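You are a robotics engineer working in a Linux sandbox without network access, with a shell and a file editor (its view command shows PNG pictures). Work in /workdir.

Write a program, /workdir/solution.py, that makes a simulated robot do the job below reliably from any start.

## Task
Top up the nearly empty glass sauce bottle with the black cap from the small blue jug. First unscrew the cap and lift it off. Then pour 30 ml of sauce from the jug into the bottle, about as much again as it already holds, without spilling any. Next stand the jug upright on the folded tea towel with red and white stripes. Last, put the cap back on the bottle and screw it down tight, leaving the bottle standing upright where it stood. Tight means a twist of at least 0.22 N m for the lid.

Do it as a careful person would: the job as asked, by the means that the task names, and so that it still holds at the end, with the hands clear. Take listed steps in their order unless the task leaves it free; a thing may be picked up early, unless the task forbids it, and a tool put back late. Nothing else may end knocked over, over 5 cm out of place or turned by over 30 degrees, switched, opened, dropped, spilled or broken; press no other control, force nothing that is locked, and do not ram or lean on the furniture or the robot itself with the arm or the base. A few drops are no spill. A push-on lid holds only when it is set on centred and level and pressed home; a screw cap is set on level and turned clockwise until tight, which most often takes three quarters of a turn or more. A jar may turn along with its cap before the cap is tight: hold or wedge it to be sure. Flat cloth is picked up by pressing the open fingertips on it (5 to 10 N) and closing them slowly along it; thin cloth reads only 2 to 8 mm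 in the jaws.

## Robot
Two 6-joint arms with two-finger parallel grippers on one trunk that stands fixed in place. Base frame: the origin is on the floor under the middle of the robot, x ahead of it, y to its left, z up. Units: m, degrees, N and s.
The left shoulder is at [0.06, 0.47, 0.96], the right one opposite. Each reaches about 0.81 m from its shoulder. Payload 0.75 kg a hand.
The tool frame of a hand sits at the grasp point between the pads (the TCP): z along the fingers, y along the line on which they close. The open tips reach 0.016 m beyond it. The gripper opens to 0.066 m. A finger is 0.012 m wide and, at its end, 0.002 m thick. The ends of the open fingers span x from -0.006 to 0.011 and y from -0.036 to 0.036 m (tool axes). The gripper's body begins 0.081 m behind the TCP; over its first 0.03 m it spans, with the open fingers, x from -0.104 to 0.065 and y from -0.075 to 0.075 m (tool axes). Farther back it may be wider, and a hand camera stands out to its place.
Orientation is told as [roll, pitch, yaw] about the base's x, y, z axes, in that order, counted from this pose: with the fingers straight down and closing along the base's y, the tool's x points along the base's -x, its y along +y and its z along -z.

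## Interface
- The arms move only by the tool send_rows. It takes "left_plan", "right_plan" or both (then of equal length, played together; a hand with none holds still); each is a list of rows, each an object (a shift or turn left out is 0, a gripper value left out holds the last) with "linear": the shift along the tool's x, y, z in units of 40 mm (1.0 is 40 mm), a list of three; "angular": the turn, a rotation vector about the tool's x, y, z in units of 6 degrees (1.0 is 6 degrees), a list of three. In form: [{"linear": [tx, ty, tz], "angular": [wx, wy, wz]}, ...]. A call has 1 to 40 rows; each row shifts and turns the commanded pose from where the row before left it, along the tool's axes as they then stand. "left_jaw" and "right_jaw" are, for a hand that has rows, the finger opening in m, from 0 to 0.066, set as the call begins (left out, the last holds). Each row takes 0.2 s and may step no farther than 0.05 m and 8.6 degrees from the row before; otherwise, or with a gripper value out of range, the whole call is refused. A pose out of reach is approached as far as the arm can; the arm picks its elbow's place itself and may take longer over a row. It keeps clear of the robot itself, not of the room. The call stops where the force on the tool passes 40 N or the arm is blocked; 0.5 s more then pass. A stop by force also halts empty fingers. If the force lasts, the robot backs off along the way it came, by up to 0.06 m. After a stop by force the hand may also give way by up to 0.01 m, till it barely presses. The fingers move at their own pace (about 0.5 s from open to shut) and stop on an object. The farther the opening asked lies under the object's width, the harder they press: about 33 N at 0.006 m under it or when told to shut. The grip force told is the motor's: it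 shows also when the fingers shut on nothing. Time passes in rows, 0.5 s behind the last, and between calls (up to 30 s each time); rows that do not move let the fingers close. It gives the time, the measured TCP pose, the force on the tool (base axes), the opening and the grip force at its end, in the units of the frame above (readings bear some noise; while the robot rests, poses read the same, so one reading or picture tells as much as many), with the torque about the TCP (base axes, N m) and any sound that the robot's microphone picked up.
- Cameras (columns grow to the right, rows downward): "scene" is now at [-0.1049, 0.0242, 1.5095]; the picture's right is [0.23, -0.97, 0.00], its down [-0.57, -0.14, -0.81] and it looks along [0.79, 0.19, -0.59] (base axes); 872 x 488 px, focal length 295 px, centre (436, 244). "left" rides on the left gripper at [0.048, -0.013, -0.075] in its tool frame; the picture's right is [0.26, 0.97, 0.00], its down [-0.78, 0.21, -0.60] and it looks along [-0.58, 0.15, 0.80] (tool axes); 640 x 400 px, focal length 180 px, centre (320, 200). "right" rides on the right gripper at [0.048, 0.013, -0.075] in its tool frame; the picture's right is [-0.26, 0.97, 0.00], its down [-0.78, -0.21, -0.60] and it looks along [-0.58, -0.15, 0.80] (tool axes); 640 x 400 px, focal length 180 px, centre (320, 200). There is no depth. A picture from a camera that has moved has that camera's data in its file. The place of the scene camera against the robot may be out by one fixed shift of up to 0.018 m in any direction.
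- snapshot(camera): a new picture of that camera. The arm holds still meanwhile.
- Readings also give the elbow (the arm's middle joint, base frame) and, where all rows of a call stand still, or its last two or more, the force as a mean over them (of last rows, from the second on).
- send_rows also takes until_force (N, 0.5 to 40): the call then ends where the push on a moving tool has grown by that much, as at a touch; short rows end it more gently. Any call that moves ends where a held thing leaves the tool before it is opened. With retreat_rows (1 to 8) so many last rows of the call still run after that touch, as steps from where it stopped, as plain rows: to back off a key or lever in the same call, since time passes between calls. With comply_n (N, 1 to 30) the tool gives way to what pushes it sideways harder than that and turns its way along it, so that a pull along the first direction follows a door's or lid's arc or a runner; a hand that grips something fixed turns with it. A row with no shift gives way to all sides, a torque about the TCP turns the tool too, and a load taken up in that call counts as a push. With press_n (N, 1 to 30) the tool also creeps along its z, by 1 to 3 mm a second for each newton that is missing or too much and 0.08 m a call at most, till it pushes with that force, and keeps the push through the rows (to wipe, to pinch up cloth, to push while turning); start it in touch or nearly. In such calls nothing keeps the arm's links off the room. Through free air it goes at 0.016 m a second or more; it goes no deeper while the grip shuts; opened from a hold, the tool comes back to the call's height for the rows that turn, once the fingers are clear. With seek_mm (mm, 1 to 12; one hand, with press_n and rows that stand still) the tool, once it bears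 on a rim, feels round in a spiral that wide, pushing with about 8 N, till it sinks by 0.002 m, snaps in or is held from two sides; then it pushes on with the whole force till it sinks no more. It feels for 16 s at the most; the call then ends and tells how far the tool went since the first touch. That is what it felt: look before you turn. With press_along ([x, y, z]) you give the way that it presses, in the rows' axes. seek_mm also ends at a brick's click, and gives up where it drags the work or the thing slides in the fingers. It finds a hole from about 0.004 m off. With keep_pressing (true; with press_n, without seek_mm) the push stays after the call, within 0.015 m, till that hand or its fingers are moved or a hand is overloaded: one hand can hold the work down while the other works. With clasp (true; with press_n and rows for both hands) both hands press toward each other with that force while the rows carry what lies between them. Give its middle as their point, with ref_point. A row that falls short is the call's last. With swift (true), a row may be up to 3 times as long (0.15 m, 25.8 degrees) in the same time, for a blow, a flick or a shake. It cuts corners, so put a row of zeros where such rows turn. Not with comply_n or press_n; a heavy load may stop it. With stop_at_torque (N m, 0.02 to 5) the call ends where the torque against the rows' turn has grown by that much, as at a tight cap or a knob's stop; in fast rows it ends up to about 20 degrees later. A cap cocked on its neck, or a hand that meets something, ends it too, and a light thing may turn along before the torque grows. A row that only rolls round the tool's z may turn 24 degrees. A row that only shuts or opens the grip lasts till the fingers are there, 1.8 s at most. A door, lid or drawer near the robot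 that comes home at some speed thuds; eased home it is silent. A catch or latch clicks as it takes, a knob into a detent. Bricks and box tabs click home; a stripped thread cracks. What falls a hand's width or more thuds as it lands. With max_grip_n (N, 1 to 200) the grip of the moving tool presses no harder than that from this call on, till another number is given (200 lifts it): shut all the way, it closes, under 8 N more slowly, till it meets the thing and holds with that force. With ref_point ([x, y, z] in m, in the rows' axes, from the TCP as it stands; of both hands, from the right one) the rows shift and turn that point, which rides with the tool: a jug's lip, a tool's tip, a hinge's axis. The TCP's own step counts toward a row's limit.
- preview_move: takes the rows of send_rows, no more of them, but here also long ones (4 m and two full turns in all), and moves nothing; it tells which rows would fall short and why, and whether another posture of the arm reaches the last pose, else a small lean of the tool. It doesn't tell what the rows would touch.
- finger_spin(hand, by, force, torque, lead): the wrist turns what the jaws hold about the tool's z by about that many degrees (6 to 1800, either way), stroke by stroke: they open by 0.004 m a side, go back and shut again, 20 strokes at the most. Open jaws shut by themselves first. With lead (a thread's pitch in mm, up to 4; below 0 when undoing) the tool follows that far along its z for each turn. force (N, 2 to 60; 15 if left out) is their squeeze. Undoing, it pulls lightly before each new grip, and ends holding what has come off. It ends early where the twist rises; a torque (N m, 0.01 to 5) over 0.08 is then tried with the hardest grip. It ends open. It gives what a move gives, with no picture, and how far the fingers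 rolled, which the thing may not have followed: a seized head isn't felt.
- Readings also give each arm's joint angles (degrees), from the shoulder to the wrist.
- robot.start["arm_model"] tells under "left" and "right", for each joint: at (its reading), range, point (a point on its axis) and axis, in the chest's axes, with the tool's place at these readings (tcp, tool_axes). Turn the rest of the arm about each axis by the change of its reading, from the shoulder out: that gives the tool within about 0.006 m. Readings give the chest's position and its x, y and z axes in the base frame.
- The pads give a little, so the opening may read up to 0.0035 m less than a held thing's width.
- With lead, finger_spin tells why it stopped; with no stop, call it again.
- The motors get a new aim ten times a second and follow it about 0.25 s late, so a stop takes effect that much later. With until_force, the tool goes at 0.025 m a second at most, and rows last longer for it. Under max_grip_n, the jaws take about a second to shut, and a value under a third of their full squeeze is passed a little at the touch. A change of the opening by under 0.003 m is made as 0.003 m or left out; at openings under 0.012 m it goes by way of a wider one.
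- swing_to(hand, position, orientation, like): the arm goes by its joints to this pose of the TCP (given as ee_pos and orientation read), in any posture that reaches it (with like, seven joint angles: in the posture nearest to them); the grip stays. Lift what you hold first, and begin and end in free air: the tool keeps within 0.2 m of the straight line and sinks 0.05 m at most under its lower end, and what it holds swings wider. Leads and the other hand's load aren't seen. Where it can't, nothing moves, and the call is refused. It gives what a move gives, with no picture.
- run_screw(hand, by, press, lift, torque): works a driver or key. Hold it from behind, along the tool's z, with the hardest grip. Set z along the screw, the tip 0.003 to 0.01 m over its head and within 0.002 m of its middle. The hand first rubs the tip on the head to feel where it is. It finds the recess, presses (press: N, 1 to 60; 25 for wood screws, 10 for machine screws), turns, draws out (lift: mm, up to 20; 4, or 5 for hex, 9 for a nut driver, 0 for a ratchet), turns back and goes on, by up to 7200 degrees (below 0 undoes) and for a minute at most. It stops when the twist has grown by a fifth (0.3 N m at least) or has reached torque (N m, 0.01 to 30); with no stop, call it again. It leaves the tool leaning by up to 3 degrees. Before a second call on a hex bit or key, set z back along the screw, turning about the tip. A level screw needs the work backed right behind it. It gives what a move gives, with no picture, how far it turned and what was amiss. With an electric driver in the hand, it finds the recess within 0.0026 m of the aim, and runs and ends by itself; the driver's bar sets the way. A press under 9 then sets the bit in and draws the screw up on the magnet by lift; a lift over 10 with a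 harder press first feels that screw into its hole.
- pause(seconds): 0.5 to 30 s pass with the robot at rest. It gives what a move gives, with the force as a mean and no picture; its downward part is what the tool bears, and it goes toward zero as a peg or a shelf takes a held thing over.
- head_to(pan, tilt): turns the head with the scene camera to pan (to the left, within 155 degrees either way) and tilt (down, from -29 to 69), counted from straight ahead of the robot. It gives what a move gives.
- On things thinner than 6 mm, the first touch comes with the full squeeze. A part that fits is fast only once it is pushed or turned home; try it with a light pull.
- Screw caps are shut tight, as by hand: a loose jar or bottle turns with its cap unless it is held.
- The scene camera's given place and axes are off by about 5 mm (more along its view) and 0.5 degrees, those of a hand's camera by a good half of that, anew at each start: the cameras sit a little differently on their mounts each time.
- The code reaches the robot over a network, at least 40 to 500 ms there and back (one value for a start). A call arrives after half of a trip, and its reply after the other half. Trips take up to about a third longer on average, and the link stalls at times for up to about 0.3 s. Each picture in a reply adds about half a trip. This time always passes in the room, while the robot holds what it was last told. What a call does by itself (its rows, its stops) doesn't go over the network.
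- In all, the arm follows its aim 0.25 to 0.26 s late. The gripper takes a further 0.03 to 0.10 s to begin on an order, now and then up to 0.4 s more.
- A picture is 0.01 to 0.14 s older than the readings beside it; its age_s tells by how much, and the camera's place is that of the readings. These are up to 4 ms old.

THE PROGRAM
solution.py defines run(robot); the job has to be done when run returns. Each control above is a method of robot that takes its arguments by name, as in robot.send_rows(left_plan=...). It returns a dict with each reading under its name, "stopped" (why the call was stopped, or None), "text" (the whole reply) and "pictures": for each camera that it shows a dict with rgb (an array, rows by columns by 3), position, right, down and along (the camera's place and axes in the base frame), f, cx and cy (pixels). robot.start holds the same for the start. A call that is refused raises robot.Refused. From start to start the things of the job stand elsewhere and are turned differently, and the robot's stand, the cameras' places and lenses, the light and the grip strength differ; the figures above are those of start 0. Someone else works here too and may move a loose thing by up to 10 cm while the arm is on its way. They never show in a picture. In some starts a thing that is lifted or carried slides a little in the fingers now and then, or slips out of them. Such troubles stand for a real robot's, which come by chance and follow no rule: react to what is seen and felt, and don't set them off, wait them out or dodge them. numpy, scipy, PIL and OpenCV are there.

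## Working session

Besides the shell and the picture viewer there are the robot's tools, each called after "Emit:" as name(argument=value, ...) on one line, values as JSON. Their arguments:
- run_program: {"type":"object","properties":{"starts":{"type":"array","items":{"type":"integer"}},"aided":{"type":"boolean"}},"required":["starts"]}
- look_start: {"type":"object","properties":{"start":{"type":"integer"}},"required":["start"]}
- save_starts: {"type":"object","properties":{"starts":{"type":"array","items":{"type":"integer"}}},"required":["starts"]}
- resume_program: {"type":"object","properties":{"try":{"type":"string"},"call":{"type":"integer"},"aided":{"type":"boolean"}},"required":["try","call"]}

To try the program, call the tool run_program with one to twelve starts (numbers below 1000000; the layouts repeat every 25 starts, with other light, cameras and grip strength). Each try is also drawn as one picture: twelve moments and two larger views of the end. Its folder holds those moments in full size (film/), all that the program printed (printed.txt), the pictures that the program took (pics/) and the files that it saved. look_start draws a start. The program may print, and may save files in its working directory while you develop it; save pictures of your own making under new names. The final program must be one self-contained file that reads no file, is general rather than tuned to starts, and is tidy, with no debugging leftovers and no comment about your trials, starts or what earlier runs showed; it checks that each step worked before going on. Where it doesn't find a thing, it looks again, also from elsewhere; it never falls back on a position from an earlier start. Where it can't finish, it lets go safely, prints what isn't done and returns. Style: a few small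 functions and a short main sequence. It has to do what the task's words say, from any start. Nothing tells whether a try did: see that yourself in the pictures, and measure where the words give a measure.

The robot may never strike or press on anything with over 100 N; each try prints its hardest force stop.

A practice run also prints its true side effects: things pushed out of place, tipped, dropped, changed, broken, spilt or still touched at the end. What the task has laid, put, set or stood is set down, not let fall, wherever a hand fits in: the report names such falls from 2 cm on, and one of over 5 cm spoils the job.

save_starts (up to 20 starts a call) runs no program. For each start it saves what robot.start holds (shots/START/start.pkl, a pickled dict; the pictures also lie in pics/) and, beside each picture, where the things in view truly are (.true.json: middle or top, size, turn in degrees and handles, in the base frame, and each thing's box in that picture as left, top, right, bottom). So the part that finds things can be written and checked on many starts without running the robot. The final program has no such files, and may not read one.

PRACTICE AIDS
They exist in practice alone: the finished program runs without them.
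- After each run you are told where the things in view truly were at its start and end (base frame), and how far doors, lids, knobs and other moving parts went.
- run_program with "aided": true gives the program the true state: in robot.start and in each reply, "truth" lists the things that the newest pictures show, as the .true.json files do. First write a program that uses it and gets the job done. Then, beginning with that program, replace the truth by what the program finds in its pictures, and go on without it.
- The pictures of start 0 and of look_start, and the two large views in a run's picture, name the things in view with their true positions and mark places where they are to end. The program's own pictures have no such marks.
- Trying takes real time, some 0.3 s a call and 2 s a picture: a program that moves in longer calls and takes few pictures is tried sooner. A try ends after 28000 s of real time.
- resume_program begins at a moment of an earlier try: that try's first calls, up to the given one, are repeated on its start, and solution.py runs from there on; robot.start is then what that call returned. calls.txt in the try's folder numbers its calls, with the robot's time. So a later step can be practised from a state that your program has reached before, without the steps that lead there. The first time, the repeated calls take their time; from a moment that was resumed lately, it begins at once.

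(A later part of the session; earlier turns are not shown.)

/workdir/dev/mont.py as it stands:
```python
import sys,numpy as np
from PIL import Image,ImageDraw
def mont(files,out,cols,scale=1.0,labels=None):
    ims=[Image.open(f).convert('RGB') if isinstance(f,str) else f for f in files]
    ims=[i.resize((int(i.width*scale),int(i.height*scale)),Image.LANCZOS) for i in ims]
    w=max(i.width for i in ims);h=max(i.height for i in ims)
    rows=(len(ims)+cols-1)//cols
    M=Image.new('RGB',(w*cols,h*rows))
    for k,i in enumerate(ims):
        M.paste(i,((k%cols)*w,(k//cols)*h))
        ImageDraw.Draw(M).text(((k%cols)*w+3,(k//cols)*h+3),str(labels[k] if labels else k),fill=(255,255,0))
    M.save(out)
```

```bash
cd /workdir; cat src/f_plan.py src/g_job.py
```

```text
# ---------------------------------------------------------------- grips and plans

LEFT, RIGHT = 1, -1
LIP, MOUTH = np.array([0.0385, 0, 0.1]), 0.168
HAND = np.vstack([box((-26, 27), range(-75, 76, 30), (-81, -111)), box((40, 62), (-25, 25), (-72, -92)),
                  box((-110, -70), (-21, 21), (-95, -140)), box((-35, 35), (-35, 35), (-150, -195, -240)),
                  box((-20, 20), (-50, 50), [-45])])


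def upright(pose):
    """The same axis and foot, without the turn about that axis."""
    sideways = np.cross([0, 0, 1], pose[:3, 2])
    return put(turn(*sideways / (norm(sideways) + 1e-9) * lean(pose)), pose[:3, 3])


def neck_grip(heading, dip=30):
    return shift(z=0.14) @ pointing(heading, dip) @ shift(-0.003, 0, -0.008)


def body_grip(heading):
    return shift(z=0.075) @ pointing(heading, 14) @ shift(-0.003)


def collar_grip(heading, dip):
    return shift(z=0.083) @ pointing(heading, dip) @ shift(-0.003, 0, -0.004)


def handle_grip(side, share=0.6, slant=32):
    """One finger through the jug's handle, from its right (1) or its left (-1)."""
    (point,), (along,) = handle_line([share])
    pose = np.eye(4)
    pose[:3] = np.array([along, np.cross([0, side, 0], along), [0, side, 0], point]).T
    return pose @ turn(y=slant) @ shift(-0.003, 0, -0.001)


def pouring(heading, tilt, rise=0.016):
    """The jug's pose against the bottle's foot, its lip over the mouth."""
    return turn(z=heading) @ shift(-0.003, 0, MOUTH + rise) @ turn(y=tilt) @ shift(*-LIP)


def choose(what, options, margins):
    """The option that is roomiest all round; a margin of 1 is ample, one of 0 too tight."""
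    best, least = None, 1.0
    for option in options:
        cost = 0
        for margin in margins(*option):
            cost += np.exp(-4 * margin)
            if cost >= least:
                break
        else:
            best, least = option, cost
    if best is None:
        raise Trouble('no room to ' + what)
    choose.last=np.round(list(margins(*best)),1)
    return best


def ease(side, *poses):
    """The margin of the joints on the way through these poses."""
    way = [pose for pair in zip(poses, poses[1:]) for pose in glide(*pair, 0.15, 30)]
    return (leeway(trace(side, [poses[0]] + way), 46) + 4) / 13


def approach(tool, rise=0.1):
    return tool @ shift(z=-0.1), tool, shift(z=rise) @ tool


def swept(tool):
    """Points of the hand as it comes up to a pose."""
    return np.vstack([apply(tool @ shift(z=-back), HAND) for back in (0, 0.04, 0.08)])


def apart(points, place, radius, height):
    """How far the points stay from a round thing that stands at a place."""
    off = points - place
    return np.hypot(np.maximum(norm(off[:, :2], axis=1) - radius, 0), np.maximum(off[:, 2] - height, 0)).min()


def spots(survey, room):
    """Bare places on the counter, the roomiest first."""
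    places = GRID[::4, ::4][survey.ground[::4, ::4] > room]
    return [shift(*place) for place in sorted(places, key=survey.room, reverse=True) if place[0] < 0.7 and place[1] < 0.3]


def plan_bottle_pick(survey, bottle):
    def margins(heading, dip):
        tool = upright(bottle) @ neck_grip(heading, dip)
        yield 1.5 - abs(dip - 30) / 20
        yield survey.gap(swept(tool)) / 0.05
        yield ease(LEFT, *approach(tool))

    return choose('take the bottle', product(range(-110, 41, 10), (30, 22, 38)), margins)


def plan_jug_pick(survey, jug):
    def margins(heading, dip):
        tool = jug @ collar_grip(heading, dip)
        yield (abs(wrap(2 * heading + 180)) / 2 - 35) / 25
        yield (dip - 25) / 17
        yield survey.gap(swept(tool)) / 0.05 + 0.2
        yield ease(LEFT, *approach(tool, 0.07))

    return collar_grip(*choose('take the jug', product(range(0, 360, 10), (45, 38, 31)), margins))


def handle_margins(survey, jug, side):
    tool = jug @ handle_grip(side)
    yield survey.gap(swept(tool) + [0, 0, 0.02]) / 0.05
    yield ease(RIGHT, *approach(tool, 0.15))


def plan_jug_move(survey, tool, held):
    """Where the left hand stands the jug so that the right can take its handle."""
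    def margins(spot, yaw):
        jug, side = spot @ turn(z=yaw), 1 if np.sin(np.radians(50 - yaw)) > 0 else -1
        yield (survey.room(spot[:3, 3]) - 0.03) / 0.04
        yield 0.6 + 3 * spot[1, 3]
        yield from handle_margins(survey, jug, side)
        down = jug @ inv(held)
        yield survey.gap(swept(down)) / 0.05
        yield ease(LEFT, tool, shift(z=0.07) @ down, down, down @ shift(z=-0.08))

    spot, yaw = choose('move the jug', product(spots(survey, 0.04), range(-180, 180, 15)), margins)
    return spot @ turn(z=yaw)


def plan_handle(survey, jug):
    return choose("take the jug's handle", [(1,), (-1,)], lambda side: handle_margins(survey, jug, side))[0]


def plan_stand(survey, jug, side, tool):
    """Where the right hand stands the open bottle, and from which heading."""
    corridor, towel = swept(jug @ handle_grip(side)), GRID[survey.towel].mean(0)

    def margins(spot, heading):
        place, down = spot[:3, 3], spot @ body_grip(heading)
        yield (survey.room(place) - 0.02) / 0.04
        yield (norm(place - jug[:3, 3]) - 0.1) / 0.05
        yield apart(corridor, place, 0.024, 0.17) / 0.05
        yield (norm(place - towel) - 0.09) / 0.06
        yield min(apart(swept(down), other, 0.045, 0.12) for other in (jug[:3, 3], towel)) / 0.05
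        yield survey.gap(swept(down) + [0, 0, 0.02]) / 0.05
        yield ease(RIGHT, tool, shift(z=0.2) @ down, down, down @ shift(z=-0.08))
        yield max(ease(RIGHT, *(spot @ pouring(50 - side * off, tilt) @ handle_grip(side) for tilt in (0, 75))) for off in (50, 70, 90))

    return choose('stand the bottle', product(spots(survey, 0.03), range(30, 121, 10)), margins)


def lookout(bottle, azimuth, side, eye):
    """The left tool's pose from which its camera sees the bottle and the jug's spout past the cap."""
    tool = pointing(azimuth + (180 if side > 0 else 190), 25, 100 if side > 0 else 90)
    return upright(bottle) @ put(tool, apply(turn(z=azimuth), [0.165, 0, 0.165]) - tool[:3, :3] @ eye[:3, 3])


def plan_pour(survey, bottle, side, tool, eye):
    """Which way the spout points, and from where the left hand watches."""
    def margins(heading, aside):
        azimuth = heading + side * aside
        yield (150 - aside) / 35
        yield (aside - 40) / 35
        yield (abs(wrap(azimuth - bearing(bottle[:3, 0]))) - 60) / 60
        watch = lookout(bottle, azimuth, side, eye)
        yield ease(LEFT, watch @ shift(z=-0.05), watch)
        yield survey.gap(apply(watch, HAND)) / 0.05 + 0.2
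        ways = [upright(bottle) @ pouring(heading, tilt, rise) @ handle_grip(side) for tilt, rise in ((0, 0.13), (30, 0.02), (75, 0.02))]
        yield ease(RIGHT, tool, *ways)
        yield survey.gap(apply(ways[1], HAND)) / 0.05

    heading, aside = choose('pour', product(range(-180, 180, 10), range(60, 141, 10)), margins)
    return heading, heading + side * aside


def plan_rest(survey, bottle, tool, held):
    """The jug's pose on the towel."""
    towel = GRID[survey.towel].mean(0) + [0, 0, 0.017]

    def margins(yaw):
        down = shift(*towel) @ turn(z=yaw) @ inv(held)
        yield apart(swept(down), bottle[:3, 3], 0.024, 0.17) / 0.06
        yield survey.gap(swept(down) + [0, 0, 0.02]) / 0.05
        yield ease(RIGHT, tool, shift(z=0.18) @ down, down, down @ shift(z=-0.08))

    return shift(*towel) @ turn(z=choose('stand the jug on the towel', product(range(-180, 180, 10)), margins)[0])
# ---------------------------------------------------------------- taking and setting down

def scene(job):
    return View(job.robot.snapshot(camera='scene')['pictures']['scene'])


def seek(view, shape):
    pose, quality = search(view, shape)
    if quality < 0.27:
        raise Trouble('a thing is not to be seen on the counter')
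    return pose


def take(hand, shape, pose, grip, width, backs):
    """Home in on a thing that is in view and shut on it; grip gives the tool's pose for a pose of the thing."""
    pose = hand.find(shape, pose, 0.04, 7, 20)
    for back, loose, tilt in zip(backs, (0.025, 0.006), (5, 2)):
        hand.move(grip(pose) @ shift(z=-back), within=0.002)
        pose = hand.find(shape, pose, loose, tilt)
    hand.move(grip(pose), within=0.0015, step=0.01)
    hand.held = inv(hand.pose) @ pose
    if abs(hand.grip(0) - width) > 0.004:
        raise Trouble(f'the {hand.name} hand did not get a proper hold')
    return pose


def pick(hand, shape, seen, grip, width, backs, opening=OPEN):
    """Take a thing from the counter and raise it a little; gives where it stood by this hand's readings."""
    hand.travel(shift(*seen[:3, 3] + [0, 0, 0.06]) @ pointing(bearing(grip(seen)[:3, 2]), 45) @ shift(z=-0.17), opening)
    pose = take(hand, shape, seen, grip, width, backs)
    hand.move(shift(z=0.025) @ hand.pose, step=0.008)
    hand.check(shape, tilt=10)
    return pose


def touch_down(hand, pose):
    """Lower what the hand holds till the hand no longer follows."""
    tool = pose @ inv(hand.held)
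    hand.move(shift(z=0.04) @ tool)
    lags = []
    for height in np.arange(0.035, -0.06, -0.005):
        hand.follow(trace(hand.side, [shift(z=height) @ tool]), rest=False)
        lags.append(hand.pose[2, 3] - tool[2, 3] - height)
        if lags[-1] > min(lags) + 0.008:
            return hand.follow([hand.joints])
    raise Trouble(f'the {hand.name} hand finds nothing to set its thing on')


def let_go(hand, opening=OPEN):
    hand.grip(opening)
    hand.held = None
    hand.move(hand.pose @ shift(z=-0.07), within=0.01, step=0.012)


def stand(job, hand, shape, spot, drift, within, opening=OPEN):
    """Stand a thing on a spot of the scene camera's picture, which the hand's readings put off by drift."""
    target = shift(*drift) @ spot
    for _ in range(3):
        touch_down(hand, target)
        seen, quality = search(scene(job), shape, spot[:3, 3])
        if quality < 0.27 or norm((seen - spot)[:3, 3]) < within:
            break
        target = shift(*(spot - seen)[:3, 3]) @ put(target, hand.load[:3, 3])
        hand.move(shift(z=0.04) @ hand.pose)
    stood = hand.load
    let_go(hand, opening)
    hand.travel(hand.home)
    return stood


# ---------------------------------------------------------------- the steps of the job

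STATION, ASIDE = shift(0.3, 0.06, 1.05), shift(0.36, -0.36, 1.13) @ body_grip(50)
TILTED = shift(0.3, 0.04, 1.05) @ turn(z=120) @ turn(y=30) @ turn(z=-120)


def fetch_bottle(job):
    """The left hand lifts the bottle by its neck."""
    view = scene(job)
    job.place = seek(view, BOTTLE)
    heading, dip = plan_bottle_pick(Survey(view), job.place)
    job.stood = pick(job.left, BOTTLE, job.place, lambda pose: upright(pose) @ neck_grip(heading, dip), 0.024, [0.05])
    job.left.move(shift(*job.stood[:3, 3] + [0, 0, 0.135]) @ neck_grip(bearing(job.stood[:3, 3] - shoulder(LEFT)), dip))


def hand_over(job):
    """Pass the bottle to the right hand, with the label toward that hand as far as the arms allow."""
    left, right = job.left, job.right
    label = bearing(left.load[:3, 0]) - bearing(left.pose[:3, 2])
    heading = -55 + np.clip(wrap(-95 - label + 55), -30, 40)
    left.carry(STATION @ turn(z=heading + label))
    right.swing(STATION @ body_grip(90) @ shift(z=-0.12))
    take(right, BOTTLE[2:], left.load, lambda pose: upright(pose) @ body_grip(90), 0.045, [0.06])
    let_go(left)
    left.swing(left.home)
    right.check(BOTTLE[1:])
    right.move(ASIDE)


def move_jug(job):
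    """Stand the jug where the right hand can take its handle."""
    left, view = job.left, scene(job)
    seen = seek(view, JUG)
    survey = Survey(view, seen)
    grip = plan_jug_pick(survey, seen)
    spot = plan_jug_move(survey, shift(z=0.07) @ seen @ grip, inv(grip))
    drift = (pick(left, JUG, seen, lambda pose: pose @ grip, 0.059, (0.085, 0.055)) - seen)[:3, 3]
    for stop in (seen, spot):
        left.carry(shift(*drift + [0, 0, 0.06]) @ stop, step=0.02, angle=4)
    left.check(JUG)
    stand(job, left, JUG, spot, drift, 0.02)


def cap_grip(roll):
    return shift(z=0.171) @ pointing(-60, 90, roll) @ shift(-0.001, 0, -0.0045)


def offer(right, shape):
    """Hold the bottle aslant, its top toward the left hand; gives its shape with the sauce lying level."""
    right.move(STATION @ body_grip(90))
    right.carry(TILTED @ inv(upright(right.load)) @ right.load)
    shape = shape(right.load[2, :3])
    right.check([part for part in shape if len(part.pieces[0]) != len(AROUND)])
    return shape


def unscrew(job):
    left, right = job.left, job.right
    left.swing(TILTED @ cap_grip(160) @ shift(z=-0.09), 0.048)
    shape = offer(right, lambda up: bottle_shape(24, up))
    take(left, shape, right.load, lambda pose: upright(pose) @ cap_grip(160), 0.028, (0.045, 0.022))
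    left.check(shape, 0.003, 2)
    left.roll(-320)
    left.move(left.pose @ shift(z=-0.03), step=0.005)
    left.move(left.pose @ shift(z=-0.05))
    left.swing(left.home)
    right.move(STATION @ body_grip(90))
    right.move(ASIDE)
    right.check(bottle_shape(capped=False))


def stand_bottle(job):
    right, view = job.right, scene(job)
    jug, survey = seek(view, JUG), Survey(view)
    side = plan_handle(Survey(view, jug), jug)
    spot, heading = plan_stand(survey, jug, side, right.pose)
    job.spot = spot @ turn(z=heading + bearing(right.load[:3, 0]) - bearing(right.pose[:3, 2]))
    right.carry(shift(z=0.2) @ job.spot)
    job.bottle = stand(job, right, bottle_shape(capped=False), job.spot, np.zeros(3), 0.015)


def fetch_jug(job):
    right, view = job.right, scene(job)
    seen = seek(view, JUG)
    job.spot = search(view, bottle_shape(capped=False), job.spot[:3, 3])[0]
    job.side = plan_handle(Survey(view, seen), seen)
    grip = handle_grip(job.side)
    job.heading, job.azimuth = plan_pour(Survey(view), job.spot, job.side, shift(z=0.2) @ seen @ grip, job.left.eye)
    job.drift = (pick(right, JUG, seen, lambda pose: pose @ grip, 0.009, (0.06, 0.03), 0.032) - seen)[:3, 3]
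    right.carry(shift(*job.drift + [0, 0, 0.2]) @ seen)


def pour(job):
    left, right, heading = job.left, job.right, job.heading
    shape = bottle_shape(capped=False)
    left.travel(lookout(job.spot, job.azimuth, job.side, left.eye) @ shift(z=-0.05))
    mine = left.find(shape, job.spot, 0.04, 7, 20)
    left.move(lookout(mine, job.azimuth, job.side, left.eye))
    mine = left.find(shape, mine, 0.008, 3)
    base = shift(*job.bottle[:3, 3])
    right.carry(base @ pouring(heading, 0, 0.13))
    right.carry(base @ pouring(heading, 28, 0.05))
    right.check(JUG)
    guess = shift(*(mine - base)[:3, 3]) @ right.load
    loose, tilt = 0.03, 8
    for angle, rise in [(28, 0.03), (28, 0.018)] + [(a, 0.016) for a in (32, 36, 40, 43, 46, 49, 52, 55, 58, 61, 64, 67)]:
        jug = left.find(JUG, guess, loose, tilt, tilt)
        want = upright(mine) @ pouring(heading, angle, rise)
        print('lip', angle, ((apply(inv(upright(mine) @ turn(z=heading)) @ jug, LIP) - [0, 0, MOUTH]) * 1000).round(1), spin(inv(upright(mine) @ turn(z=heading)) @ jug).round(1))
        before = right.load
        right.carry(before @ inv(jug) @ want, within=0.002, step=0.008, angle=2)
        job.robot.pause(seconds=1)
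        guess, loose, tilt = jug @ inv(before) @ right.load, 0.004, 2
    right.carry(right.load @ shift(*LIP) @ turn(y=-40) @ shift(*-LIP))
    left.find(shape, mine, 0.004, 2)


STEPS = [fetch_bottle, hand_over, move_jug, unscrew, stand_bottle, fetch_jug, pour]


def run(robot):
    readings = dict(robot.start)
    job = SimpleNamespace(robot=robot, left=Hand(robot, 'left', readings), right=Hand(robot, 'right', readings))
    for step in STEPS:
        step(job)
```

```bash
cd /workdir; cat dev/log.py dev/res.py dev/sub.py dev/sh.py dev/S.py dev/tplan.py dev/layouts.py; cat dev/g4.py; ls runs; ls runs/028* | head -30
```

```text
# ---- development logging
import pickle, time, traceback, sys, base64, copy
np.set_printoptions(suppress=True, linewidth=200, precision=4)
SHOTS, LAST, STATES, SPENT, TIMES = [], {}, {}, {}, []
def thing(name):
    l=[x for x in LAST.get('truth') or [] if x['name']==name and x['centre'][0]<.78]
    return l[0] if l else None
def true(*names):
    return ' '.join(f"{n[:5]}{np.round(np.array(t['centre'])*1000).astype(int)}y{t.get('yaw')}t{t.get('tilt')}" for n in names or ('hot sauce bottle','cream jug','lid') for t in [thing(n)] if t)
def caller(k=2):
    f=sys._getframe(k); names=[]
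    while f and f.f_code.co_name not in ('run','_run'): names.append(f.f_code.co_name); f=f.f_back
    return '/'.join(n for n in names[::-1] if n not in('find','<lambda>','<genexpr>','<listcomp>','attempt','wrapped','take','pick'))
def keep(tag,view,shape,T,q,guess=None,a=()):
    SHOTS.append(dict(tag=tag.split('/')[0],rgb=view.rgb.astype(np.uint8),cam=view.pose,f=view.focal,c=view.centre,clear=view.clear.astype(np.uint8),T=T,guess=guess,args=a,q=q,shape=[tuple(p) for p in shape],truth=LAST.get('truth'),readings={k:v for k,v in LAST.items() if k[:5] in('left_','right')}))
_locate=locate
def locate(view,shape,guess,*a,**k):
    T,q=_locate(view,shape,guess,*a,**k); tag=caller()
    print(f"[{LAST.get('n')}] #{len(SHOTS)} {tag} q{q:.2f}",((middle_of(shape,T)-middle_of(shape,guess))*1000).round().astype(int),spin(T@inv(guess)).round().astype(int),true() if VERBOSE else '',flush=True)
    keep(tag,view,shape,T,q,guess,a)
    return T,q
_search=search
def search(view,shape,near=None):
    T,q=_search(view,shape,near); tag=caller()
    print(f"[{LAST.get('n')}] #{len(SHOTS)} {tag} scene q{q:.2f}",(T[:2,3]*1000).round(),round(bearing(T[:3,0])),'' if near is None else ((T[:3,3]-near)*1000).round()); keep(tag,view,shape,T,q)
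    return T,q
_choose=choose
def choose(what,options,margins):
    r=_choose(what,options,margins); print('plan',what,[x[:2,3] if isinstance(x,np.ndarray) else x for x in r],np.round(list(margins(*r)),1)); return r
class Spy:
    def __init__(s,r): s.r=r; s.start=r.start; s.Refused=r.Refused; LAST.update(r.start); LAST['n']=0
    def __getattr__(s,name):
        def call(**k):
            t=time.time(); x=getattr(s.r,name)(**k); SPENT[name]=round(SPENT.get(name,0)+time.time()-t,1); TIMES.append((LAST['n']+1,caller(),round(time.time()-t,1),round(x.get('clock',0)-LAST['clock'],1))); LAST['n']+=1; LAST.update({a:b for a,b in x.items() if a!='pictures'})
            extra=[l[:160] for l in x['text'].split('\n') if any(w in l.lower() for w in('sound','stopped','hear','short'))]
            if extra: print(f"[{LAST['n']}]",caller(),extra)
            return x
        return call
_grip=Hand.grip
def grip(self,opening):
    w=_grip(self,opening); print(f"[{LAST['n']}]",caller(),self.name,'grip',w,true()); return w
Hand.grip=grip
VERBOSE=False; RESUME=None; UNTIL=None
def save(job,name):
    d={k:v for k,v in vars(job).items() if k not in('robot','left','right')}
    for h in (job.left,job.right): d[h.name]={k:v for k,v in vars(h).items() if k not in('robot','readings')}
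    STATES[name]=(LAST['n'],copy.deepcopy(d),dict(job.left.readings,pictures=None,text=None)); print('== ',name,'at call',LAST['n'],flush=True)
def wrapped(step):
    def wrapped(job):
        if UNTIL==step.__name__: save(job,UNTIL); raise SystemExit
        save(job,step.__name__); return step(job)
    wrapped.__name__=step.__name__; wrapped.__doc__=step.__doc__
    return wrapped
_run=run
def run(robot):
    global STEPS
    t0=time.time(); spy=Spy(robot)
    STEPS=[wrapped(s) for s in STEPS]
    try:
        if RESUME:
            name,(n,d,readings)=pickle.loads(base64.b64decode(RESUME)); LAST['n']=n; readings.update(robot.start)
            job=SimpleNamespace(**d,robot=spy)
            for side in ('left','right'):
                h=Hand.__new__(Hand); vars(h).update(d[side],robot=spy,readings=readings); setattr(job,side,h)
            if 'experiment' in globals(): experiment(job)
            else:
                for step in STEPS[[s.__name__ for s in STEPS].index(name):]: step(job)
        else: _run(spy)
    except SystemExit: pass
    except Exception: traceback.print_exc(limit=-3,file=sys.stdout)
    finally:
        open('times.txt','w').write('\n'.join(' '.join(map(str,t)) for t in TIMES)); pickle.dump(SHOTS,open('shots.pkl','wb')); pickle.dump(STATES,open('states.pkl','wb')); print('calls',LAST['n'],'clock',LAST['clock'],'real',round(time.time()-t0),SPENT,'cpu',round(time.process_time()),time.strftime('%T',time.gmtime(t0)))
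import sys,glob,pickle,base64
S=pickle.load(open(glob.glob(f'/workdir/runs/{sys.argv[1]}*')[0]+'/states.pkl','rb')); n=sys.argv[2]
open('/workdir/solution.py','a').write(f"RESUME={base64.b64encode(pickle.dumps((n,S[n])))!r}\n"+(f"UNTIL={sys.argv[3]!r}\n" if len(sys.argv)>3 else ''))
print('resume at call',S[n][0])
def sub(p,a,b):
    p='/workdir/'+p; s=open(p).read(); assert a in s,(p,a); open(p,'w').write(s.replace(a,b))
def between(p,a,b,new):
    p='/workdir/'+p; s=open(p).read(); i=s.index(a); j=s.index(b,i) if b else len(s); open(p,'w').write(s[:i]+new+s[j:])
from S import *
import sys
def shots(run): return pickle.load(open(glob.glob(f'/workdir/runs/{run}*')[0]+'/shots.pkl','rb'))
def view_of(s):
    c=s['cam']; v=View(dict(rgb=s['rgb'],f=s['f'],cx=s['c'][0],cy=s['c'][1],right=c[:3,0],down=c[:3,1],along=c[:3,2],position=c[:3,3])); v.clear=s['clear'].astype(np.float32); return v
if __name__=='__main__':
    S_=shots(sys.argv[1]); idx=eval(sys.argv[2]) if len(sys.argv)>2 else range(len(S_)); cols=int(sys.argv[3]) if len(sys.argv)>3 else 5; pad=int(sys.argv[4]) if len(sys.argv)>4 else 15
    mont([overlay(view_of(S_[i]),[(S_[i]['shape'],S_[i]['T'])],flip=True,size=(1500//cols,1500//cols*3//4),pad=pad) for i in idx],'/tmp/a.png',cols,labels=[f"{i} {S_[i]['tag']} {S_[i]['q']:.2f}" for i in idx])
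import os,json,pickle,glob
from PIL import Image,ImageDraw
for _f in ('a_geom','b_vis','c_fit','d_scene','f_plan'):
    if os.path.exists(f'/workdir/src/{_f}.py'): exec(compile(open(f'/workdir/src/{_f}.py').read(),_f,'exec'))
from mont import mont
np.set_printoptions(suppress=True,linewidth=200,precision=4)
def load(f):
    d=json.load(open(f[:-4]+'.json')); d['rgb']=np.array(Image.open(f).convert('RGB')); return d
def rpy(o,p): return shift(*p)@turn(z=o[2])@turn(y=o[1])@turn(x=o[0])@turn(y=180)
NOM={1:put(turn(-31.14,-23.99,72.45),np.array([.0482,-.0128,-.0747])),-1:put(turn(-25.67,-33.38,100.81),np.array([.0482,.0128,-.0747]))}
def tool_of(pic,side): return View(pic).pose@inv(NOM[side])
def truth(s):
    t=json.load(open(f'/workdir/shots/{s}/pics/000_scene.true.json'))['things']; g=lambda n:[x for x in t if x['name']==n][0]
    b,j,w=g('hot sauce bottle'),g('cream jug'),g('folded tea towel')
    return dict(bottle=shift(*b['centre'][:2],.915)@turn(z=b['yaw']-90),jug=shift(*j['centre'][:2],.915)@turn(z=j['yaw']+180)@shift(.018),towel=shift(*w['centre'][:2],.932)@turn(z=w['yaw']))
def overlay(view,items,k=3,pad=25,gamma=.7,flip=False,size=None):
    U=[view.project(P) for sh,T in items for _,P,_ in outlines(view,[Part(*p) for p in sh],T,2.5)]; A=np.vstack(U)
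    h,w=view.rgb.shape[:2]; lo=np.clip(A.min(0)-pad,0,[w-20,h-20]).astype(int); hi=np.clip(A.max(0)+pad,20,[w,h]).astype(int)
    if size: k=min(size[0]/(hi-lo)[0],size[1]/(hi-lo)[1])
    im=Image.fromarray((255*(view.rgb/255)**gamma*(.75+.25*view.clear[...,None])).astype(np.uint8)).crop((*lo,*hi)).resize(tuple(((hi-lo)*k).astype(int)),Image.BICUBIC); d=ImageDraw.Draw(im)
    for i,u in enumerate(U):
        for x,y in (u-lo)*k: d.rectangle([x-.6,y-.6,x+.4,y+.4],fill=[(0,255,0),(255,0,255),(0,255,255),(255,255,0)][i%4])
    return im.rotate(180) if flip else im
from S import *
import sys,time
def erased(s,*things):
    p=load(f'/workdir/shots/{s}/pics/000_scene.png'); v=View(p); m=sum(v.silhouette([x for part in sh for x in part[0]],T) for sh,T in things); m=cv2.dilate(m,disc(3))
    p['rgb']=cv2.inpaint(p['rgb'],(m>0).astype(np.uint8),3,cv2.INPAINT_TELEA); return View(p)
PARK=shift(.36,-.36,1.13)@body_grip(50)
if __name__=='__main__':
  for s in eval(sys.argv[1]):
    v=View(load(f'/workdir/shots/{s}/pics/000_scene.png')); B,J=pickle.load(open(f'/workdir/shots/{s}/found.pkl','rb')); out=[s]; t0=time.time()
    if s%25==10: J=put(truth(s)['jug'],J[:3,3])
    try:
        out+=[plan_bottle_pick(Survey(v),B),choose.last]
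        M=Survey(erased(s,(BOTTLE,B)),J); g=plan_jug_pick(M,J); out+=[choose.last]
        J1=plan_jug_move(M,shift(z=.07)@J@g,inv(g)); out+=['J',J1[:2,3].round(2),round(bearing(J1[:3,0])),choose.last]
        M=Survey(erased(s,(BOTTLE,B),(JUG,J))); side=plan_handle(M,J1)
        P,h=plan_stand(M,J1,side,PARK,None); out+=['P',P[:2,3].round(2),h,choose.last]
    except Trouble as e: out+=[e]
    print(*out,'%.0fs'%(time.time()-t0),flush=True)
from lib0 import *
from PIL import Image,ImageDraw
from mont import mont
def T(s):
    return json.load(open(f'../shots/{s}/pics/000_scene.true.json'))['things']
def layout(s):
    t=T(s); g=lambda n:[x for x in t if x['name']==n]
    L=dict(bottle=g('hot sauce bottle')[0],jug=g('cream jug')[0],towel=g('folded tea towel')[0],stamp=g('date stamp'),cans=g('empty seltzer can'),ram=g('can crusher ram'),other=[x for x in t if x['name'] not in('hot sauce bottle','cream jug','folded tea towel','date stamp','empty seltzer can','lid','can crusher ram','can crusher lever','label card')])
    return L
if __name__=='__main__':
  ims=[]
  for s in range(25):
    L=layout(s); im=Image.new('RGB',(340,200),'white'); d=ImageDraw.Draw(im)
    f=lambda x,y:((.65-y)*310,(.85-x)*310)
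    def circ(c,r,col): a,b=f(*c[:2]); d.ellipse([a-r*310,b-r*310,a+r*310,b+r*310],fill=col)
    def box(c,sz,yaw,col):
        d.polygon([f(*(np.array(c)+rot([0,0,yaw])@[a*sz[0]/2,b*sz[1]/2,0])[:2]) for a,b in((1,1),(1,-1),(-1,-1),(-1,1))],fill=col)
    for x in np.arange(.3,.85,.1): d.line([f(x,.7),f(x,-.5)],fill=(230,230,230))
    for y in np.arange(-.4,.7,.1): d.line([f(.2,y),f(.9,y)],fill=(230,230,230) if abs(y)>.01 else (150,150,150))
    box(L['towel']['centre'],L['towel']['size'],L['towel']['yaw'],(255,150,150))
    circ(L['bottle']['centre'],.024,(160,0,0)); j=L['jug']; circ(j['centre'],.037,'blue'); circ(np.array(j['centre'])+.06*dirv(j['yaw']),.013,'blue')
    b=L['bottle']; circ(np.array(b['centre'])+.028*dirv(b['yaw']),.007,'green')
    for x in L['stamp']: box(x['centre'],x['size'],x['yaw'],'black')
    for x in L['cans']: circ(x['centre'],.033,'orange')
    for x in L['ram']:
        circ(x['centre'],.05,'cyan')
        for k in range(3): box([x['centre'][0]+.072,x['centre'][1]-.4-.115*k,0],[.095,.095],0,'gray')
    for x in L['other']: print(s,x['name'],x['centre'],x.get('size'))
    ims.append(im)
  mont(ims,'/tmp/a.png',5)
def locate(view,shape,guess,*a,**k):
    T,q=_locate(view,shape,guess,*a,**k); keep('t',view,shape,T,q,guess,a); return T,q
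Hand.grip=_grip
def test(job):
    L=job.left; view=scene(job); seen=seek(view,JUG); side=max((1,-1),key=lambda s:ease(LEFT,*approach(seen@handle_grip(s),.06)))
    L.travel(shift(*seen[:3,3]+[0,0,.06])@pointing(bearing((seen@handle_grip(side))[:3,2]),45)@shift(z=-.17),.032); pose=seen
    for v in [(.55,30),(.63,42),(.7,30),(.36,35)]:
        grip=handle_grip(side,*v); out=[]
        if ease(LEFT,*approach(pose@grip,.06))<.05: continue
        def log(n,look=True):
            if look: L.check(JUG,tilt=10)
            h=grip@L.held; out.append(f"{n} t{thing('cream jug')['tilt']} w{L.opening*1000:.1f} {spin(h).round().astype(int)} m{norm(LAST['left_moment'][:2]):.2f}")
        pose=take(L,JUG,pose,lambda p:p@grip,.009,(.06,.03)); log('shut',False)
        L.move(shift(z=.03)@L.pose,step=.008,within=.01); log('lift')
        up=shift(z=.05)@pose
        for dz in (.01,-.01,.01,0): L.carry(shift(z=dz)@up,within=.03)
        log('shake')
        L.carry(up@turn(y=-15),within=.03); job.robot.pause(seconds=4); log('back')
        print(v,' | '.join(out),flush=True)
        touch_down(L,pose); let_go(L,.032)
STEPS=[test]
003_start3
004_start7
005_start19
005_start28
005_start3
006_start28
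006_start3
007_start28
007_start3
008_start0
008_start6
009_start32
009_start7
010_start0
010_start3
010_start7
011_start0
012_start0
012_start7
013_start0
013_start7
014_start12
014_start15
015_start12
016_start12
017_start12
018_start12
019_start12
020_start0
021_start0
022_start0
023_start0
023_start12
024_start0
025_start16
025_start3
025_start6
026_start16
026_start3
026_start6
027_start0
027_start1
027_start16
027_start2
027_start4
027_start5
027_start8
027_start9
028_start11
028_start21
028_start22
028_start28
028_start3
runs/028_start11:
calls.txt
film
film.png
pics
printed.txt
shots.pkl
solution.py
states.pkl
times.txt

runs/028_start21:
calls.txt
film
film.png
pics
printed.txt
shots.pkl
solution.py
states.pkl
times.txt

runs/028_start22:
calls.txt
film
film.png
pics
printed.txt
shots.pkl
solution.py
```

```bash
cd /workdir; cat dev/f5.py dev/f6.py dev/f7.py; cat dev/g2.py dev/g3.py
```

```text
def axis_frame(pose):
    """The same axis and foot, without the turn about that axis."""
    sideways = np.cross([0, 0, 1], pose[:3, 2])
    return put(turn(*sideways / (norm(sideways) + 1e-9) * lean(pose)), pose[:3, 3])
NECK=lambda h,d:shift(z=.14)@pointing(h,d)@shift(-.003,0,-.008)
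BODY=lambda h,d:shift(z=.076)@pointing(h,d)@shift(0,0,.02)
SHOTS=[]
def sight(hand,shape,guess,loose,tilt,twist,tag=''):
    v=hand.look(); T,q=locate(v,shape,guess,loose,tilt,twist)
    print(tag,hand.name,'q',round(q,2),'moved',((apply(T,[0,0,.15])-apply(guess,[0,0,.15]))*1000).round(1),spin(T@inv(guess)).round(1))
    SHOTS.append(dict(tag=tag,name=hand.name,rgb=v.rgb.astype(np.uint8),cam=v.pose,f=v.focal,c=v.centre,tool=hand.pose,opening=hand.opening,T=T,q=q,shape=shape,truth=hand.readings.get('truth'))); pickle.dump(SHOTS,open('shots.pkl','wb'))
    return T
def rel(R_):
    b,l=thing(R_,'hot sauce bottle'),thing(R_,'lid')
    if b and l: print('   lid-bottle',round(norm(np.subtract(l['centre'],b['centre']))*1000,1),'yaw',wrap(l['yaw']-b['yaw']),'tilts',b['tilt'],l['tilt'],b['centre'],'F',R_['left_ft_force'],R_['right_ft_force'],'M',R_['left_moment'],R_['left_grip_width'],[x for x in heard(R_) if 'sound' in x or 'stopped' in x])
def roll(hand,by,**kw):
    n=int(np.ceil(abs(by)/10)); hand.aim=hand.aim@turn(z=by); return hand.send([{'angular':[0,0,by/n/6]}]*n,**kw)
def run(robot):
    R_=dict(robot.start); L,R=Hand(robot,'left',R_),Hand(robot,'right',R_)
    t=thing(R_,'hot sauce bottle'); B=shift(*t['centre'][:2],.915)@turn(z=t['yaw']-90)
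    g=NECK(bearing(B[:3,3]-shoulder(1)),30)
    L.swing(axis_frame(B)@g@shift(z=-.12))
    for back,lo,ti in ((.11,.04,6),(.05,.01,3)):
        L.move(axis_frame(B)@g@shift(z=-back)); B=sight(L,BOTTLE,B,lo,ti,20,'pick')
    L.move(axis_frame(B)@g,.0015,step=.01); print('grip',L.grip(0))
    H=inv(L.pose)@B
    L.move(shift(z=.12)@L.pose)
    L.move(shift(.30,.06,1.05)@NECK(-65,30)); B=L.pose@H
    g=BODY(92,8); R.swing(axis_frame(B)@g@shift(z=-.16))
    for back,lo,ti in ((.14,.05,8),(.07,.01,3)):
        R.move(axis_frame(B)@g@shift(z=-back)); B=sight(R,BOTTLE,B,lo,ti,20,'take')
    R.move(axis_frame(B)@g,.0015,step=.01); print('grip',R.grip(0))
    L.grip(OPEN); L.move(L.pose@shift(z=-.09)); B=sight(R,BOTTLE,B,.006,4,10,'held'); H=inv(R.pose)@B; print('H',pr(H))
    S=shift(.30,.04,1.05)@turn(z=120)@turn(y=30)@turn(z=-120)
    g=shift(z=.171)@pointing(-60,90,160)@shift(-.001,0,-.0045)
    L.swing(S@g@shift(z=-.09),jaw=.048); R.move(S@inv(axis_frame(B))@R.pose); B=sight(R,BOTTLE,R.pose@H,.004,3,10,'tilted'); print('H',pr(inv(R.pose)@B))
    for back,lo,ti in ((.09,.05,8),(.045,.01,3),(.022,.005,2)):
        L.move(axis_frame(B)@g@shift(z=-back)); B=sight(L,BOTTLE,B,lo,ti,20,'cap')
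    L.move(axis_frame(B)@g,.001,step=.01); B=sight(L,BOTTLE,B,.004,2,10,'at'); print('cap in tool',pr(inv(L.pose)@B@shift(z=.171)),L.joints.round(0))
    print('grip',L.grip(0)); rel(R_); L0,R0=L.pose,R.pose
    print(roll(L,-320),L.joints.round(0),pr(inv(L0)@L.pose)[:20],pr(inv(R0)@R.pose)); rel(R_)
    L1=L.pose; R1=R.pose; roll(L,10); L.look()
    L.move(L.pose@shift(z=-.025),within=.001); rel(R_); R.look(); L.look()
    ax=L1[:3,:3]; y=R1[:3,1]; x=y-ax[:,2]*(y@ax[:,2]); x/=norm(x); M0=np.eye(4); M0[:3,0]=x; M0[:3,2]=-ax[:,2]; M0[:3,1]=np.cross(M0[:3,2],x); M0[:3,3]=apply(L1,[0,0,.0205-.0095])
    def d():
        b,l=thing(R_,'hot sauce bottle'),thing(R_,'lid'); v=np.subtract(l['centre'],b['centre'])@M0[:3,:3]*1000; return f"({v[0]:.0f},{v[1]:.0f},{v[2]:.0f})t{b['tilt']},{l['tilt']}"
    C=inv(M0@shift(z=-.0095))@L1@turn(z=10)
    def go(*keys,rest=False):
        P=[L.pose]+[M@shift(dx/1000,0,h/1000)@turn(y=a)@C for dx,h,a in keys]
        L.follow(trace(1,[p for a,b in zip(P,P[1:]) for p in glide(a,b,.002,1.5)]),rest=rest); return d()
    Mb=M0
    for ox,oy,oz,al in ((0,0,0,12),(0,3,0,12),(0,-3,0,12),(3,0,0,12),(-3,0,0,12),(2,2,3,12),(-2,-2,-3,12),(0,4,0,18),(0,-4,0,18),(3,3,0,18),(-3,-3,0,18)):
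        M=Mb@shift(ox/1000,oy/1000,oz/1000); R.move(R1,.001)
        L.move(M@shift(.004,0,.015)@turn(y=al)@C,.001); out=[(ox,oy,oz,al),d()]
        out+=['down',go((4,-4,al)),'slide',go((-4,-7,al)),'level',go((-3,-13,0),(0,-14,0))]
        print(*out,flush=True)
        b,l=thing(R_,'hot sauce bottle'),thing(R_,'lid')
        if norm(np.subtract(l['centre'],b['centre']))<.086: Mb=put(Mb,apply(L.pose,[0,0,.011])-(R.pose-R1)[:3,3])
        L.follow(trace(1,glide(L.pose,L.pose@shift(z=-.028),.005)))

def rel(R_,tag=''):
    b,l=thing(R_,'hot sauce bottle'),thing(R_,'lid')
    if b and l: print(tag,'d',round(norm(np.subtract(l['centre'],b['centre']))*1000,1),'yaw',wrap(l['yaw']-b['yaw']),'byaw',b['yaw'],'tilts',b['tilt'],l['tilt'],b['centre'],'w',R_['left_grip_width'],[x[:150] for x in heard(R_) if 'sound' in x or 'stopped' in x or 'hear' in x],end=' ')
def roll(hand,by,per=10,**kw):
    n=int(np.ceil(abs(by)/per)); hand.aim=hand.aim@turn(z=by); return hand.send([{'angular':[0,0,by/n/6]}]*n,**kw)
def mk(robot,name,R_):
    h=Hand.__new__(Hand); h.robot,h.name,h.readings,h.side=robot,name,R_,1 if name=='left' else -1; h.bias=-SAG; h.aim=forward(h.side,h.joints-SAG); return h
def run(robot):
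    R_=dict(robot.start); L,R=mk(robot,'left',R_),mk(robot,'right',R_)
    L1=L.pose; R1=R.pose
    L.move(L1@shift(z=-.015),.001); roll(L,20); top=L1@shift(z=-.0095)@turn(z=20)
    def d():
        b,l=thing(R_,'hot sauce bottle'),thing(R_,'lid'); v=np.subtract(l['centre'],b['centre'])@top[:3,:3]*1000
        m=R.pose@inv(R1)@top; r=apply(inv(m)@L.pose,[0,0,.0205])*1000-[0,0,20.5]
        return f"true({v[0]:.0f},{v[1]:.0f},{-v[2]:.0f}) t{b['tilt']},{l['tilt']} read{r.round(1)}"
    L.move(top@shift(z=-.005),.001)
    for ox,oy in TRIALS:
        P=R.pose@inv(R1)@top@shift(ox/1000,oy/1000,0)
        L.move(P@shift(z=-.004),.001); out=[(ox,oy),d()]
        L.follow(trace(1,glide(L.pose,P@shift(z=.005),.003)),rest=False); out+=['down',d()]
        print(*out); L.follow(trace(1,glide(L.pose,L.pose@shift(z=-.009),.003)))

def rel(R_,tag=''):
    b,l=thing(R_,'hot sauce bottle'),thing(R_,'lid')
    if b and l: print(tag,'d',round(norm(np.subtract(l['centre'],b['centre']))*1000,1),'yaw',wrap(l['yaw']-b['yaw']),'byaw',b['yaw'],'tilts',b['tilt'],l['tilt'],b['centre'],'w',R_['left_grip_width'],[x[:150] for x in heard(R_) if 'sound' in x or 'stopped' in x or 'hear' in x],end=' ')
def roll(hand,by,per=10,**kw):
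    n=int(np.ceil(abs(by)/per)); hand.aim=hand.aim@turn(z=by); return hand.send([{'angular':[0,0,by/n/6]}]*n,**kw)
def mk(robot,name,R_):
    h=Hand.__new__(Hand); h.robot,h.name,h.readings,h.side=robot,name,R_,1 if name=='left' else -1; h.bias=-SAG; h.aim=forward(h.side,h.joints-SAG); return h
def run(robot):
    R_=dict(robot.start); L,R=mk(robot,'left',R_),mk(robot,'right',R_)
    L1=L.pose; R1=R.pose
    L.move(L1@shift(z=-.025),.001); roll(L,20)
    up=-L1[:3,2]; x=np.array([0,0,-1.]); x=x-up*(x@up); x/=norm(x); M0=np.eye(4); M0[:3,:3]=np.array([x,np.cross(up,x),up]).T; M0[:3,3]=apply(L1,[0,0,.0205-.0095])
    C=inv(M0@shift(z=-.0095))@L1@turn(z=20)
    def d():
        b,l=thing(R_,'hot sauce bottle'),thing(R_,'lid'); v=np.subtract(l['centre'],b['centre'])@M0[:3,:3]*1000
        r=(inv(R.pose@inv(R1)@M0)@L.pose@inv(C))[:3,3]*1000
        return f"({v[0]:.0f},{v[1]:.0f},{v[2]:.0f})t{b['tilt']},{l['tilt']} r({r[0]:.0f},{r[1]:.0f},{r[2]:.1f})"
    def go(*keys,rest=False):
        P=[L.pose]+[M@shift(dx/1000,0,h/1000)@turn(y=a)@C for dx,h,a in keys]
        L.follow(trace(1,[p for a,b in zip(P,P[1:]) for p in glide(a,b,.002,2)]),rest=rest); return d()
    Mb=M0
    for ox,oy,al in TRIALS:
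        R.move(R1,.002); M=Mb@shift(ox/1000,oy/1000,0)
        L.move(M@shift(.005,0,.012)@turn(y=al)@C,.001); out=[(ox,oy,al),d()]
        out+=['down',go((5,-6,al))]; h=(inv(M)@L.pose@inv(C))[2,3]*1000
        out+=['up',go((5,h+2,al)),'slide',go((-6,h+1.5,al)),'level',go((-5,h-4,0)),'press',go((-1,h-10,0))]
        print(*out,flush=True)
        b,l=thing(R_,'hot sauce bottle'),thing(R_,'lid')
        if norm(np.subtract(l['centre'],b['centre']))<.086: Mb=put(Mb,apply(L.pose,[0,0,.011])-(R.pose-R1)[:3,3]); print('SEATED')
        L.follow(trace(1,glide(L.pose,L.pose@shift(z=-.025),.005)))
VERBOSE=True
def pour_grip(side,c=27,z=.0765,dip=12): return shift(z=z)@pointing((90+c)*side,dip)@shift(-.003,0,-.008)
def test(job):
    L,R=job.left,job.right; view=scene(job); seen=seek(view,JUG); sv=Survey(view,seen)
    side=max((1,-1),key=lambda s:ease(LEFT,*approach(seen@pour_grip(s),.15))); grip=pour_grip(side); print('side',side)
    drift=(pick(L,JUG,seen,lambda p:p@grip,.061,(.085,.055))-seen)[:3,3]
    L.carry(shift(*drift+[0,0,.17])@seen); L.check(JUG)
    print('held',spin(grip@L.held).round(1),((grip@L.held)[:3,3]*1000).round(1))
    Q=lambda lip,h,tilt: shift(*lip)@turn(z=h-90*side)@turn(y=tilt)@turn(z=-27*side)@shift(*-LIP)
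    def eye(lip,h):
        tool=pointing(h,10); return put(tool,lip+apply(turn(z=h),[-.19,0,-.02])-tool[:3,:3]@R.eye[:3,3])
    def margins(lip,h,g):
        yield ease(LEFT,L.pose,*(Q(lip,h,t)@grip for t in (0,35,70)))
        yield ease(RIGHT,eye(lip,g))
        yield 1.5-abs(wrap(g-h-180))/50
    lip,h,g=choose('test',product([np.array([x,y,z]) for x in (.3,.36,.42) for y in (-.05,.05) for z in (1.1,1.14)],range(-90,21,15),range(60,151,15)),margins) if 0 else _choose('test',product([np.array([x,y,z]) for x in (.3,.36,.42) for y in (-.05,.05) for z in (1.1,1.14)],range(-90,21,15),range(60,151,15)),margins)
    print(lip,h,g,choose.last); P=lambda tilt:Q(lip,h,tilt)
    L.carry(P(0)); L.check(JUG)
    R.travel(eye(lip,g))
    j=R.find(JUG,L.load,.04,6); last=L.load
    for tilt in (25,35,40,45,50,55,60,65,70):
        L.carry(P(tilt),step=.008,angle=3,within=.01)
        j=R.find(JUG,j@inv(last)@L.load,.006,4,4); last=L.load
        print(tilt,'jug',spin(inv(P(0))@j).round(1),'cmd',spin(inv(P(0))@last).round(1),'lip',((apply(j,LIP)-lip)*1000).round(1),L.opening,L.readings['left_moment'])
        if tilt in(55,60):
            for k in range(2): job.robot.pause(seconds=1.5); keep('wait',R.look(),JUG,j,0)
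    L.check(JUG); print('held',spin(grip@L.held).round(1),((grip@L.held)[:3,3]*1000).round(1))
    L.carry(P(20),angle=6); R.find(JUG,j@inv(last)@L.load,.006,4,4)
STEPS=[test]
def test(job):
    L=job.left; view=scene(job); seen=seek(view,JUG); sv=Survey(view,seen); grip=plan_jug_pick(sv,seen)
    L.travel(shift(*seen[:3,3]+[0,0,.06])@pointing(bearing((seen@grip)[:3,2]),45)@shift(z=-.17))
    pose=take(L,JUG,seen,lambda p:p@grip,.059,(.085,.055)); base=L.pose; z0=thing('cream jug')['centre'][2]-base[2,3]; out=[]
    def go(x,z):
        try: L.follow(trace(1,[shift(x,0,z)@base]),rest=False); s=''
        except Trouble: s='STOP'
        t=thing('cream jug'); out.append(f"{LAST['clock']:.0f}s h{(L.pose[2,3]-base[2,3])*1000:.0f} d{(t['centre'][2]-L.pose[2,3]-z0)*1000:.0f} t{t['tilt']} w{L.opening*1000:.0f} f{LAST['left_grasp_force']:.0f}{s}")
        if s: print(' | '.join(out)); raise SystemExit
    for z in list(np.arange(.008,.07,.008))+[.09,.12,.15]: go(0,z)
    for k in range(24): go(-.03*(k%2),.15)
    print(' | '.join(out[:11]+[b for a,b in zip(out[10:],out[11:]) if abs(int(a.split()[2][1:])-int(b.split()[2][1:]))>2]+out[-1:]))
STEPS=[test]
```

```bash
cd /workdir; cat runs/023_start0/printed.txt | cut -c1-220 | head -80; cat runs/024_start0/printed.txt | cut -c1-220 | head -30; cd dev; export OMP_NUM_THREADS=1 OPENBLAS_NUM_THREADS=1; python3 layouts.py | head -5
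```

```text
==  fetch_bottle at call 0
[1] #0 fetch_bottle/seek scene q0.31 [517.  93.] 37 
plan take the bottle [10, 22] [1.1 0.5 1. ]
[4] #1 fetch_bottle q0.41 [21 -8  8] [ 0 -2  1] 
[6] #2 fetch_bottle q0.34 [-1  1 -4] [0 0 3] 
[9] fetch_bottle left grip 0.0236 hot s[542  96 999]y124.0t1 cream[482 187 965]y180.0t0 lid[ 543   95 1079]y124.0t1
[12] #3 fetch_bottle/check q0.33 [ 0  0 -1] [ 1  0 -2] 
==  hand_over at call 13
[17] #4 hand_over q0.45 [-9 -2 -4] [ 0  3 -4] 
[19] #5 hand_over q0.40 [2 2 0] [ 1  0 -2] 
[21] hand_over right grip 0.0464 hot s[ 301   61 1135]y21.0t3 cream[482 187 965]y180.0t0 lid[ 305   61 1215]y21.0t3
[22] hand_over/let_go left grip 0.066 hot s[ 301   61 1135]y21.0t3 cream[482 187 965]y180.0t0 lid[ 306   61 1215]y21.0t3
[25] #6 hand_over/check q0.35 [1 4 2] [-1  0 -1] 
==  move_jug at call 26
[27] #7 move_jug/seek scene q0.54 [481. 180.] -1 
plan take the jug [30, 45] [1.  1.2 0.7 2.1]
plan move the jug [array([0.4, 0.1]), 0] [1.  0.9 1.  1.1 1.3 1.3]
[30] #8 move_jug q0.64 [20 -4  8] [-1 -1 -1] 
[32] #9 move_jug q0.59 [-1  2 -2] [1 0 0] 
[35] #10 move_jug q0.54 [-1  0 -1] [0 0 0] 
[37] move_jug left grip 0.0596 hot s[ 360 -365 1226]y-19.0t1 cream[483 186 965]y179.0t1 lid[ 360 -365 1305]y-19.0t1
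[40] #11 move_jug/check q0.47 [-1 -2 -2] [2 1 0] 
[43] #12 move_jug/check q0.42 [0 0 0] [0 0 0] 
[56] #13 move_jug/stand scene q0.22 [405. 101.] -1 [5. 1. 0.]
[57] move_jug/stand/let_go left grip 0.066 hot s[ 360 -365 1226]y-19.0t1 cream[405 105 965]y-179.0t0 lid[ 359 -365 1306]y-19.0t1
==  unscrew at call 60
[66] #14 unscrew/offer/check q0.33 [0 0 0] [0 0 0] 
[67] #15 unscrew q0.31 [-2 -3 13] [2 1 0] 
[70] #16 unscrew q0.28 [1 0 2] [-1 -1  1] 
[74] #17 unscrew q0.30 [0 0 1] [0 0 2] 
[78] unscrew left grip 0.0286 hot s[ 275   78 1132]y23.0t29 cream[403 105 965]y177.0t0 lid[ 256  112 1201]y24.0t29
[79] #18 unscrew/check q0.29 [0 1 0] [ 0  0 -1] 
[89] #19 unscrew/check q0.32 [-1 -1  0] [ 0 -1 -3] 
==  stand_bottle at call 89
[90] #20 stand_bottle/seek scene q0.54 [403. 100.] -4 
plan take the jug's handle [1] [1.  0.8]
plan stand the bottle [array([ 0.52, -0.22]), 60] [1.8 4.8 3.4 2.1 2.6 2.1 3.1 2.1]
[103] #21 stand_bottle/stand scene q0.24 [ 500. -226.] -105 [-20.  -6.   0.]
[104] stand_bottle/stand/let_go right grip 0.066 hot s[ 525 -228  999]y-13.0t0 cream[403 105 965]y177.0t0 lid[ 298  467 1151]y-117.0t1
==  fetch_jug at call 107
[108] #22 fetch_jug/seek scene q0.53 [403. 100.] -4 
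[108] #23 fetch_jug scene q0.32 [ 499. -226.] -105 [-21.  -6.  -0.]
plan take the jug's handle [1] [1.  0.8]
plan pour [0, 110] [1.1 2.  1.4 0.7 1.3 1.3 1.1]
[111] #24 fetch_jug q0.52 [16 -3 -9] [-1  0 -1] 
[114] #25 fetch_jug q0.56 [-3 19  9] [0 1 3] 
[117] #26 fetch_jug q0.48 [ 2  0 -2] [0 0 1] 
[120] fetch_jug right grip 0.009 hot s[ 525 -228  999]y-13.0t0 cream[404 105 967]y178.0t5 lid[ 298  467 1151]y-117.0t1
[125] #27 fetch_jug/check q0.47 [-1 -3 -1] [-13   2   3] 
==  pour at call 126
calls 126 clock 375.3 real 2304 {'snapshot': 135.4, 'send_rows': 2097.8} cpu 73 21:06:36
==  move_jug at call 0
[1] #0 move_jug/seek scene q0.54 [481. 180.] -1 
plan take the jug [30, 45] [1.  1.2 0.7 2.1]
plan move the jug [array([0.4, 0.1]), 0] [1.  0.9 1.  1.1 1.3 1.3]
[4] #1 move_jug q0.66 [20 -4  8] [-1 -1 -1] 
[8] #2 move_jug q0.60 [-1  3 -2] [1 0 0] 
[12] #3 move_jug q0.54 [-1 -1 -1] [0 0 0] 
[15] move_jug left grip 0.0594 hot s[542  97 999]y124.0t0 cream[483 185 965]y179.0t0 lid[ 542   97 1078]y124.0t0
[19] #4 move_jug/check q0.40 [ 0 -1 -2] [ 1  1 -1] 
[20] move_jug/carry/move/follow/send ['stopped in row 5 (left hand): the held thing left the tool; the commanded pose is now the measured one']
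Traceback (most recent call last):
  File "solution.py", line 605, in carry
    self.move(pose @ inv(self.held), **how)
    ~~~~~~~~~^^^^^^^^^^^^^^^^^^^^^^^^^^^^^^
  File "solution.py", line 583, in move
    self.follow(path[1:], jaw)
    ~~~~~~~~~~~^^^^^^^^^^^^^^^
  File "solution.py", line 576, in follow
    raise Trouble(f'the {self.name} hand was stopped: {stopped}')
<run_path>.Trouble: the left hand was stopped: stopped in row 5 (left hand): the held thing left the tool; the commanded pose is now the measured one
calls 20 clock 55.6 real 137 {'snapshot': 9.1, 'send_rows': 113.5} cpu 15 21:54:01
2 dirty plate [0.458, 0.78, 0.927] [0.25, 0.25, 0.024]
4 dirty plate [0.458, 0.78, 0.927] [0.25, 0.25, 0.024]
10 dirty plate [0.458, 0.68, 0.927] [0.25, 0.25, 0.024]
10 empty carton [0.7, -0.33, 1.032] [0.095, 0.095, 0.235]
12 dirty plate [0.458, 0.78, 0.927] [0.25, 0.25, 0.024]
```

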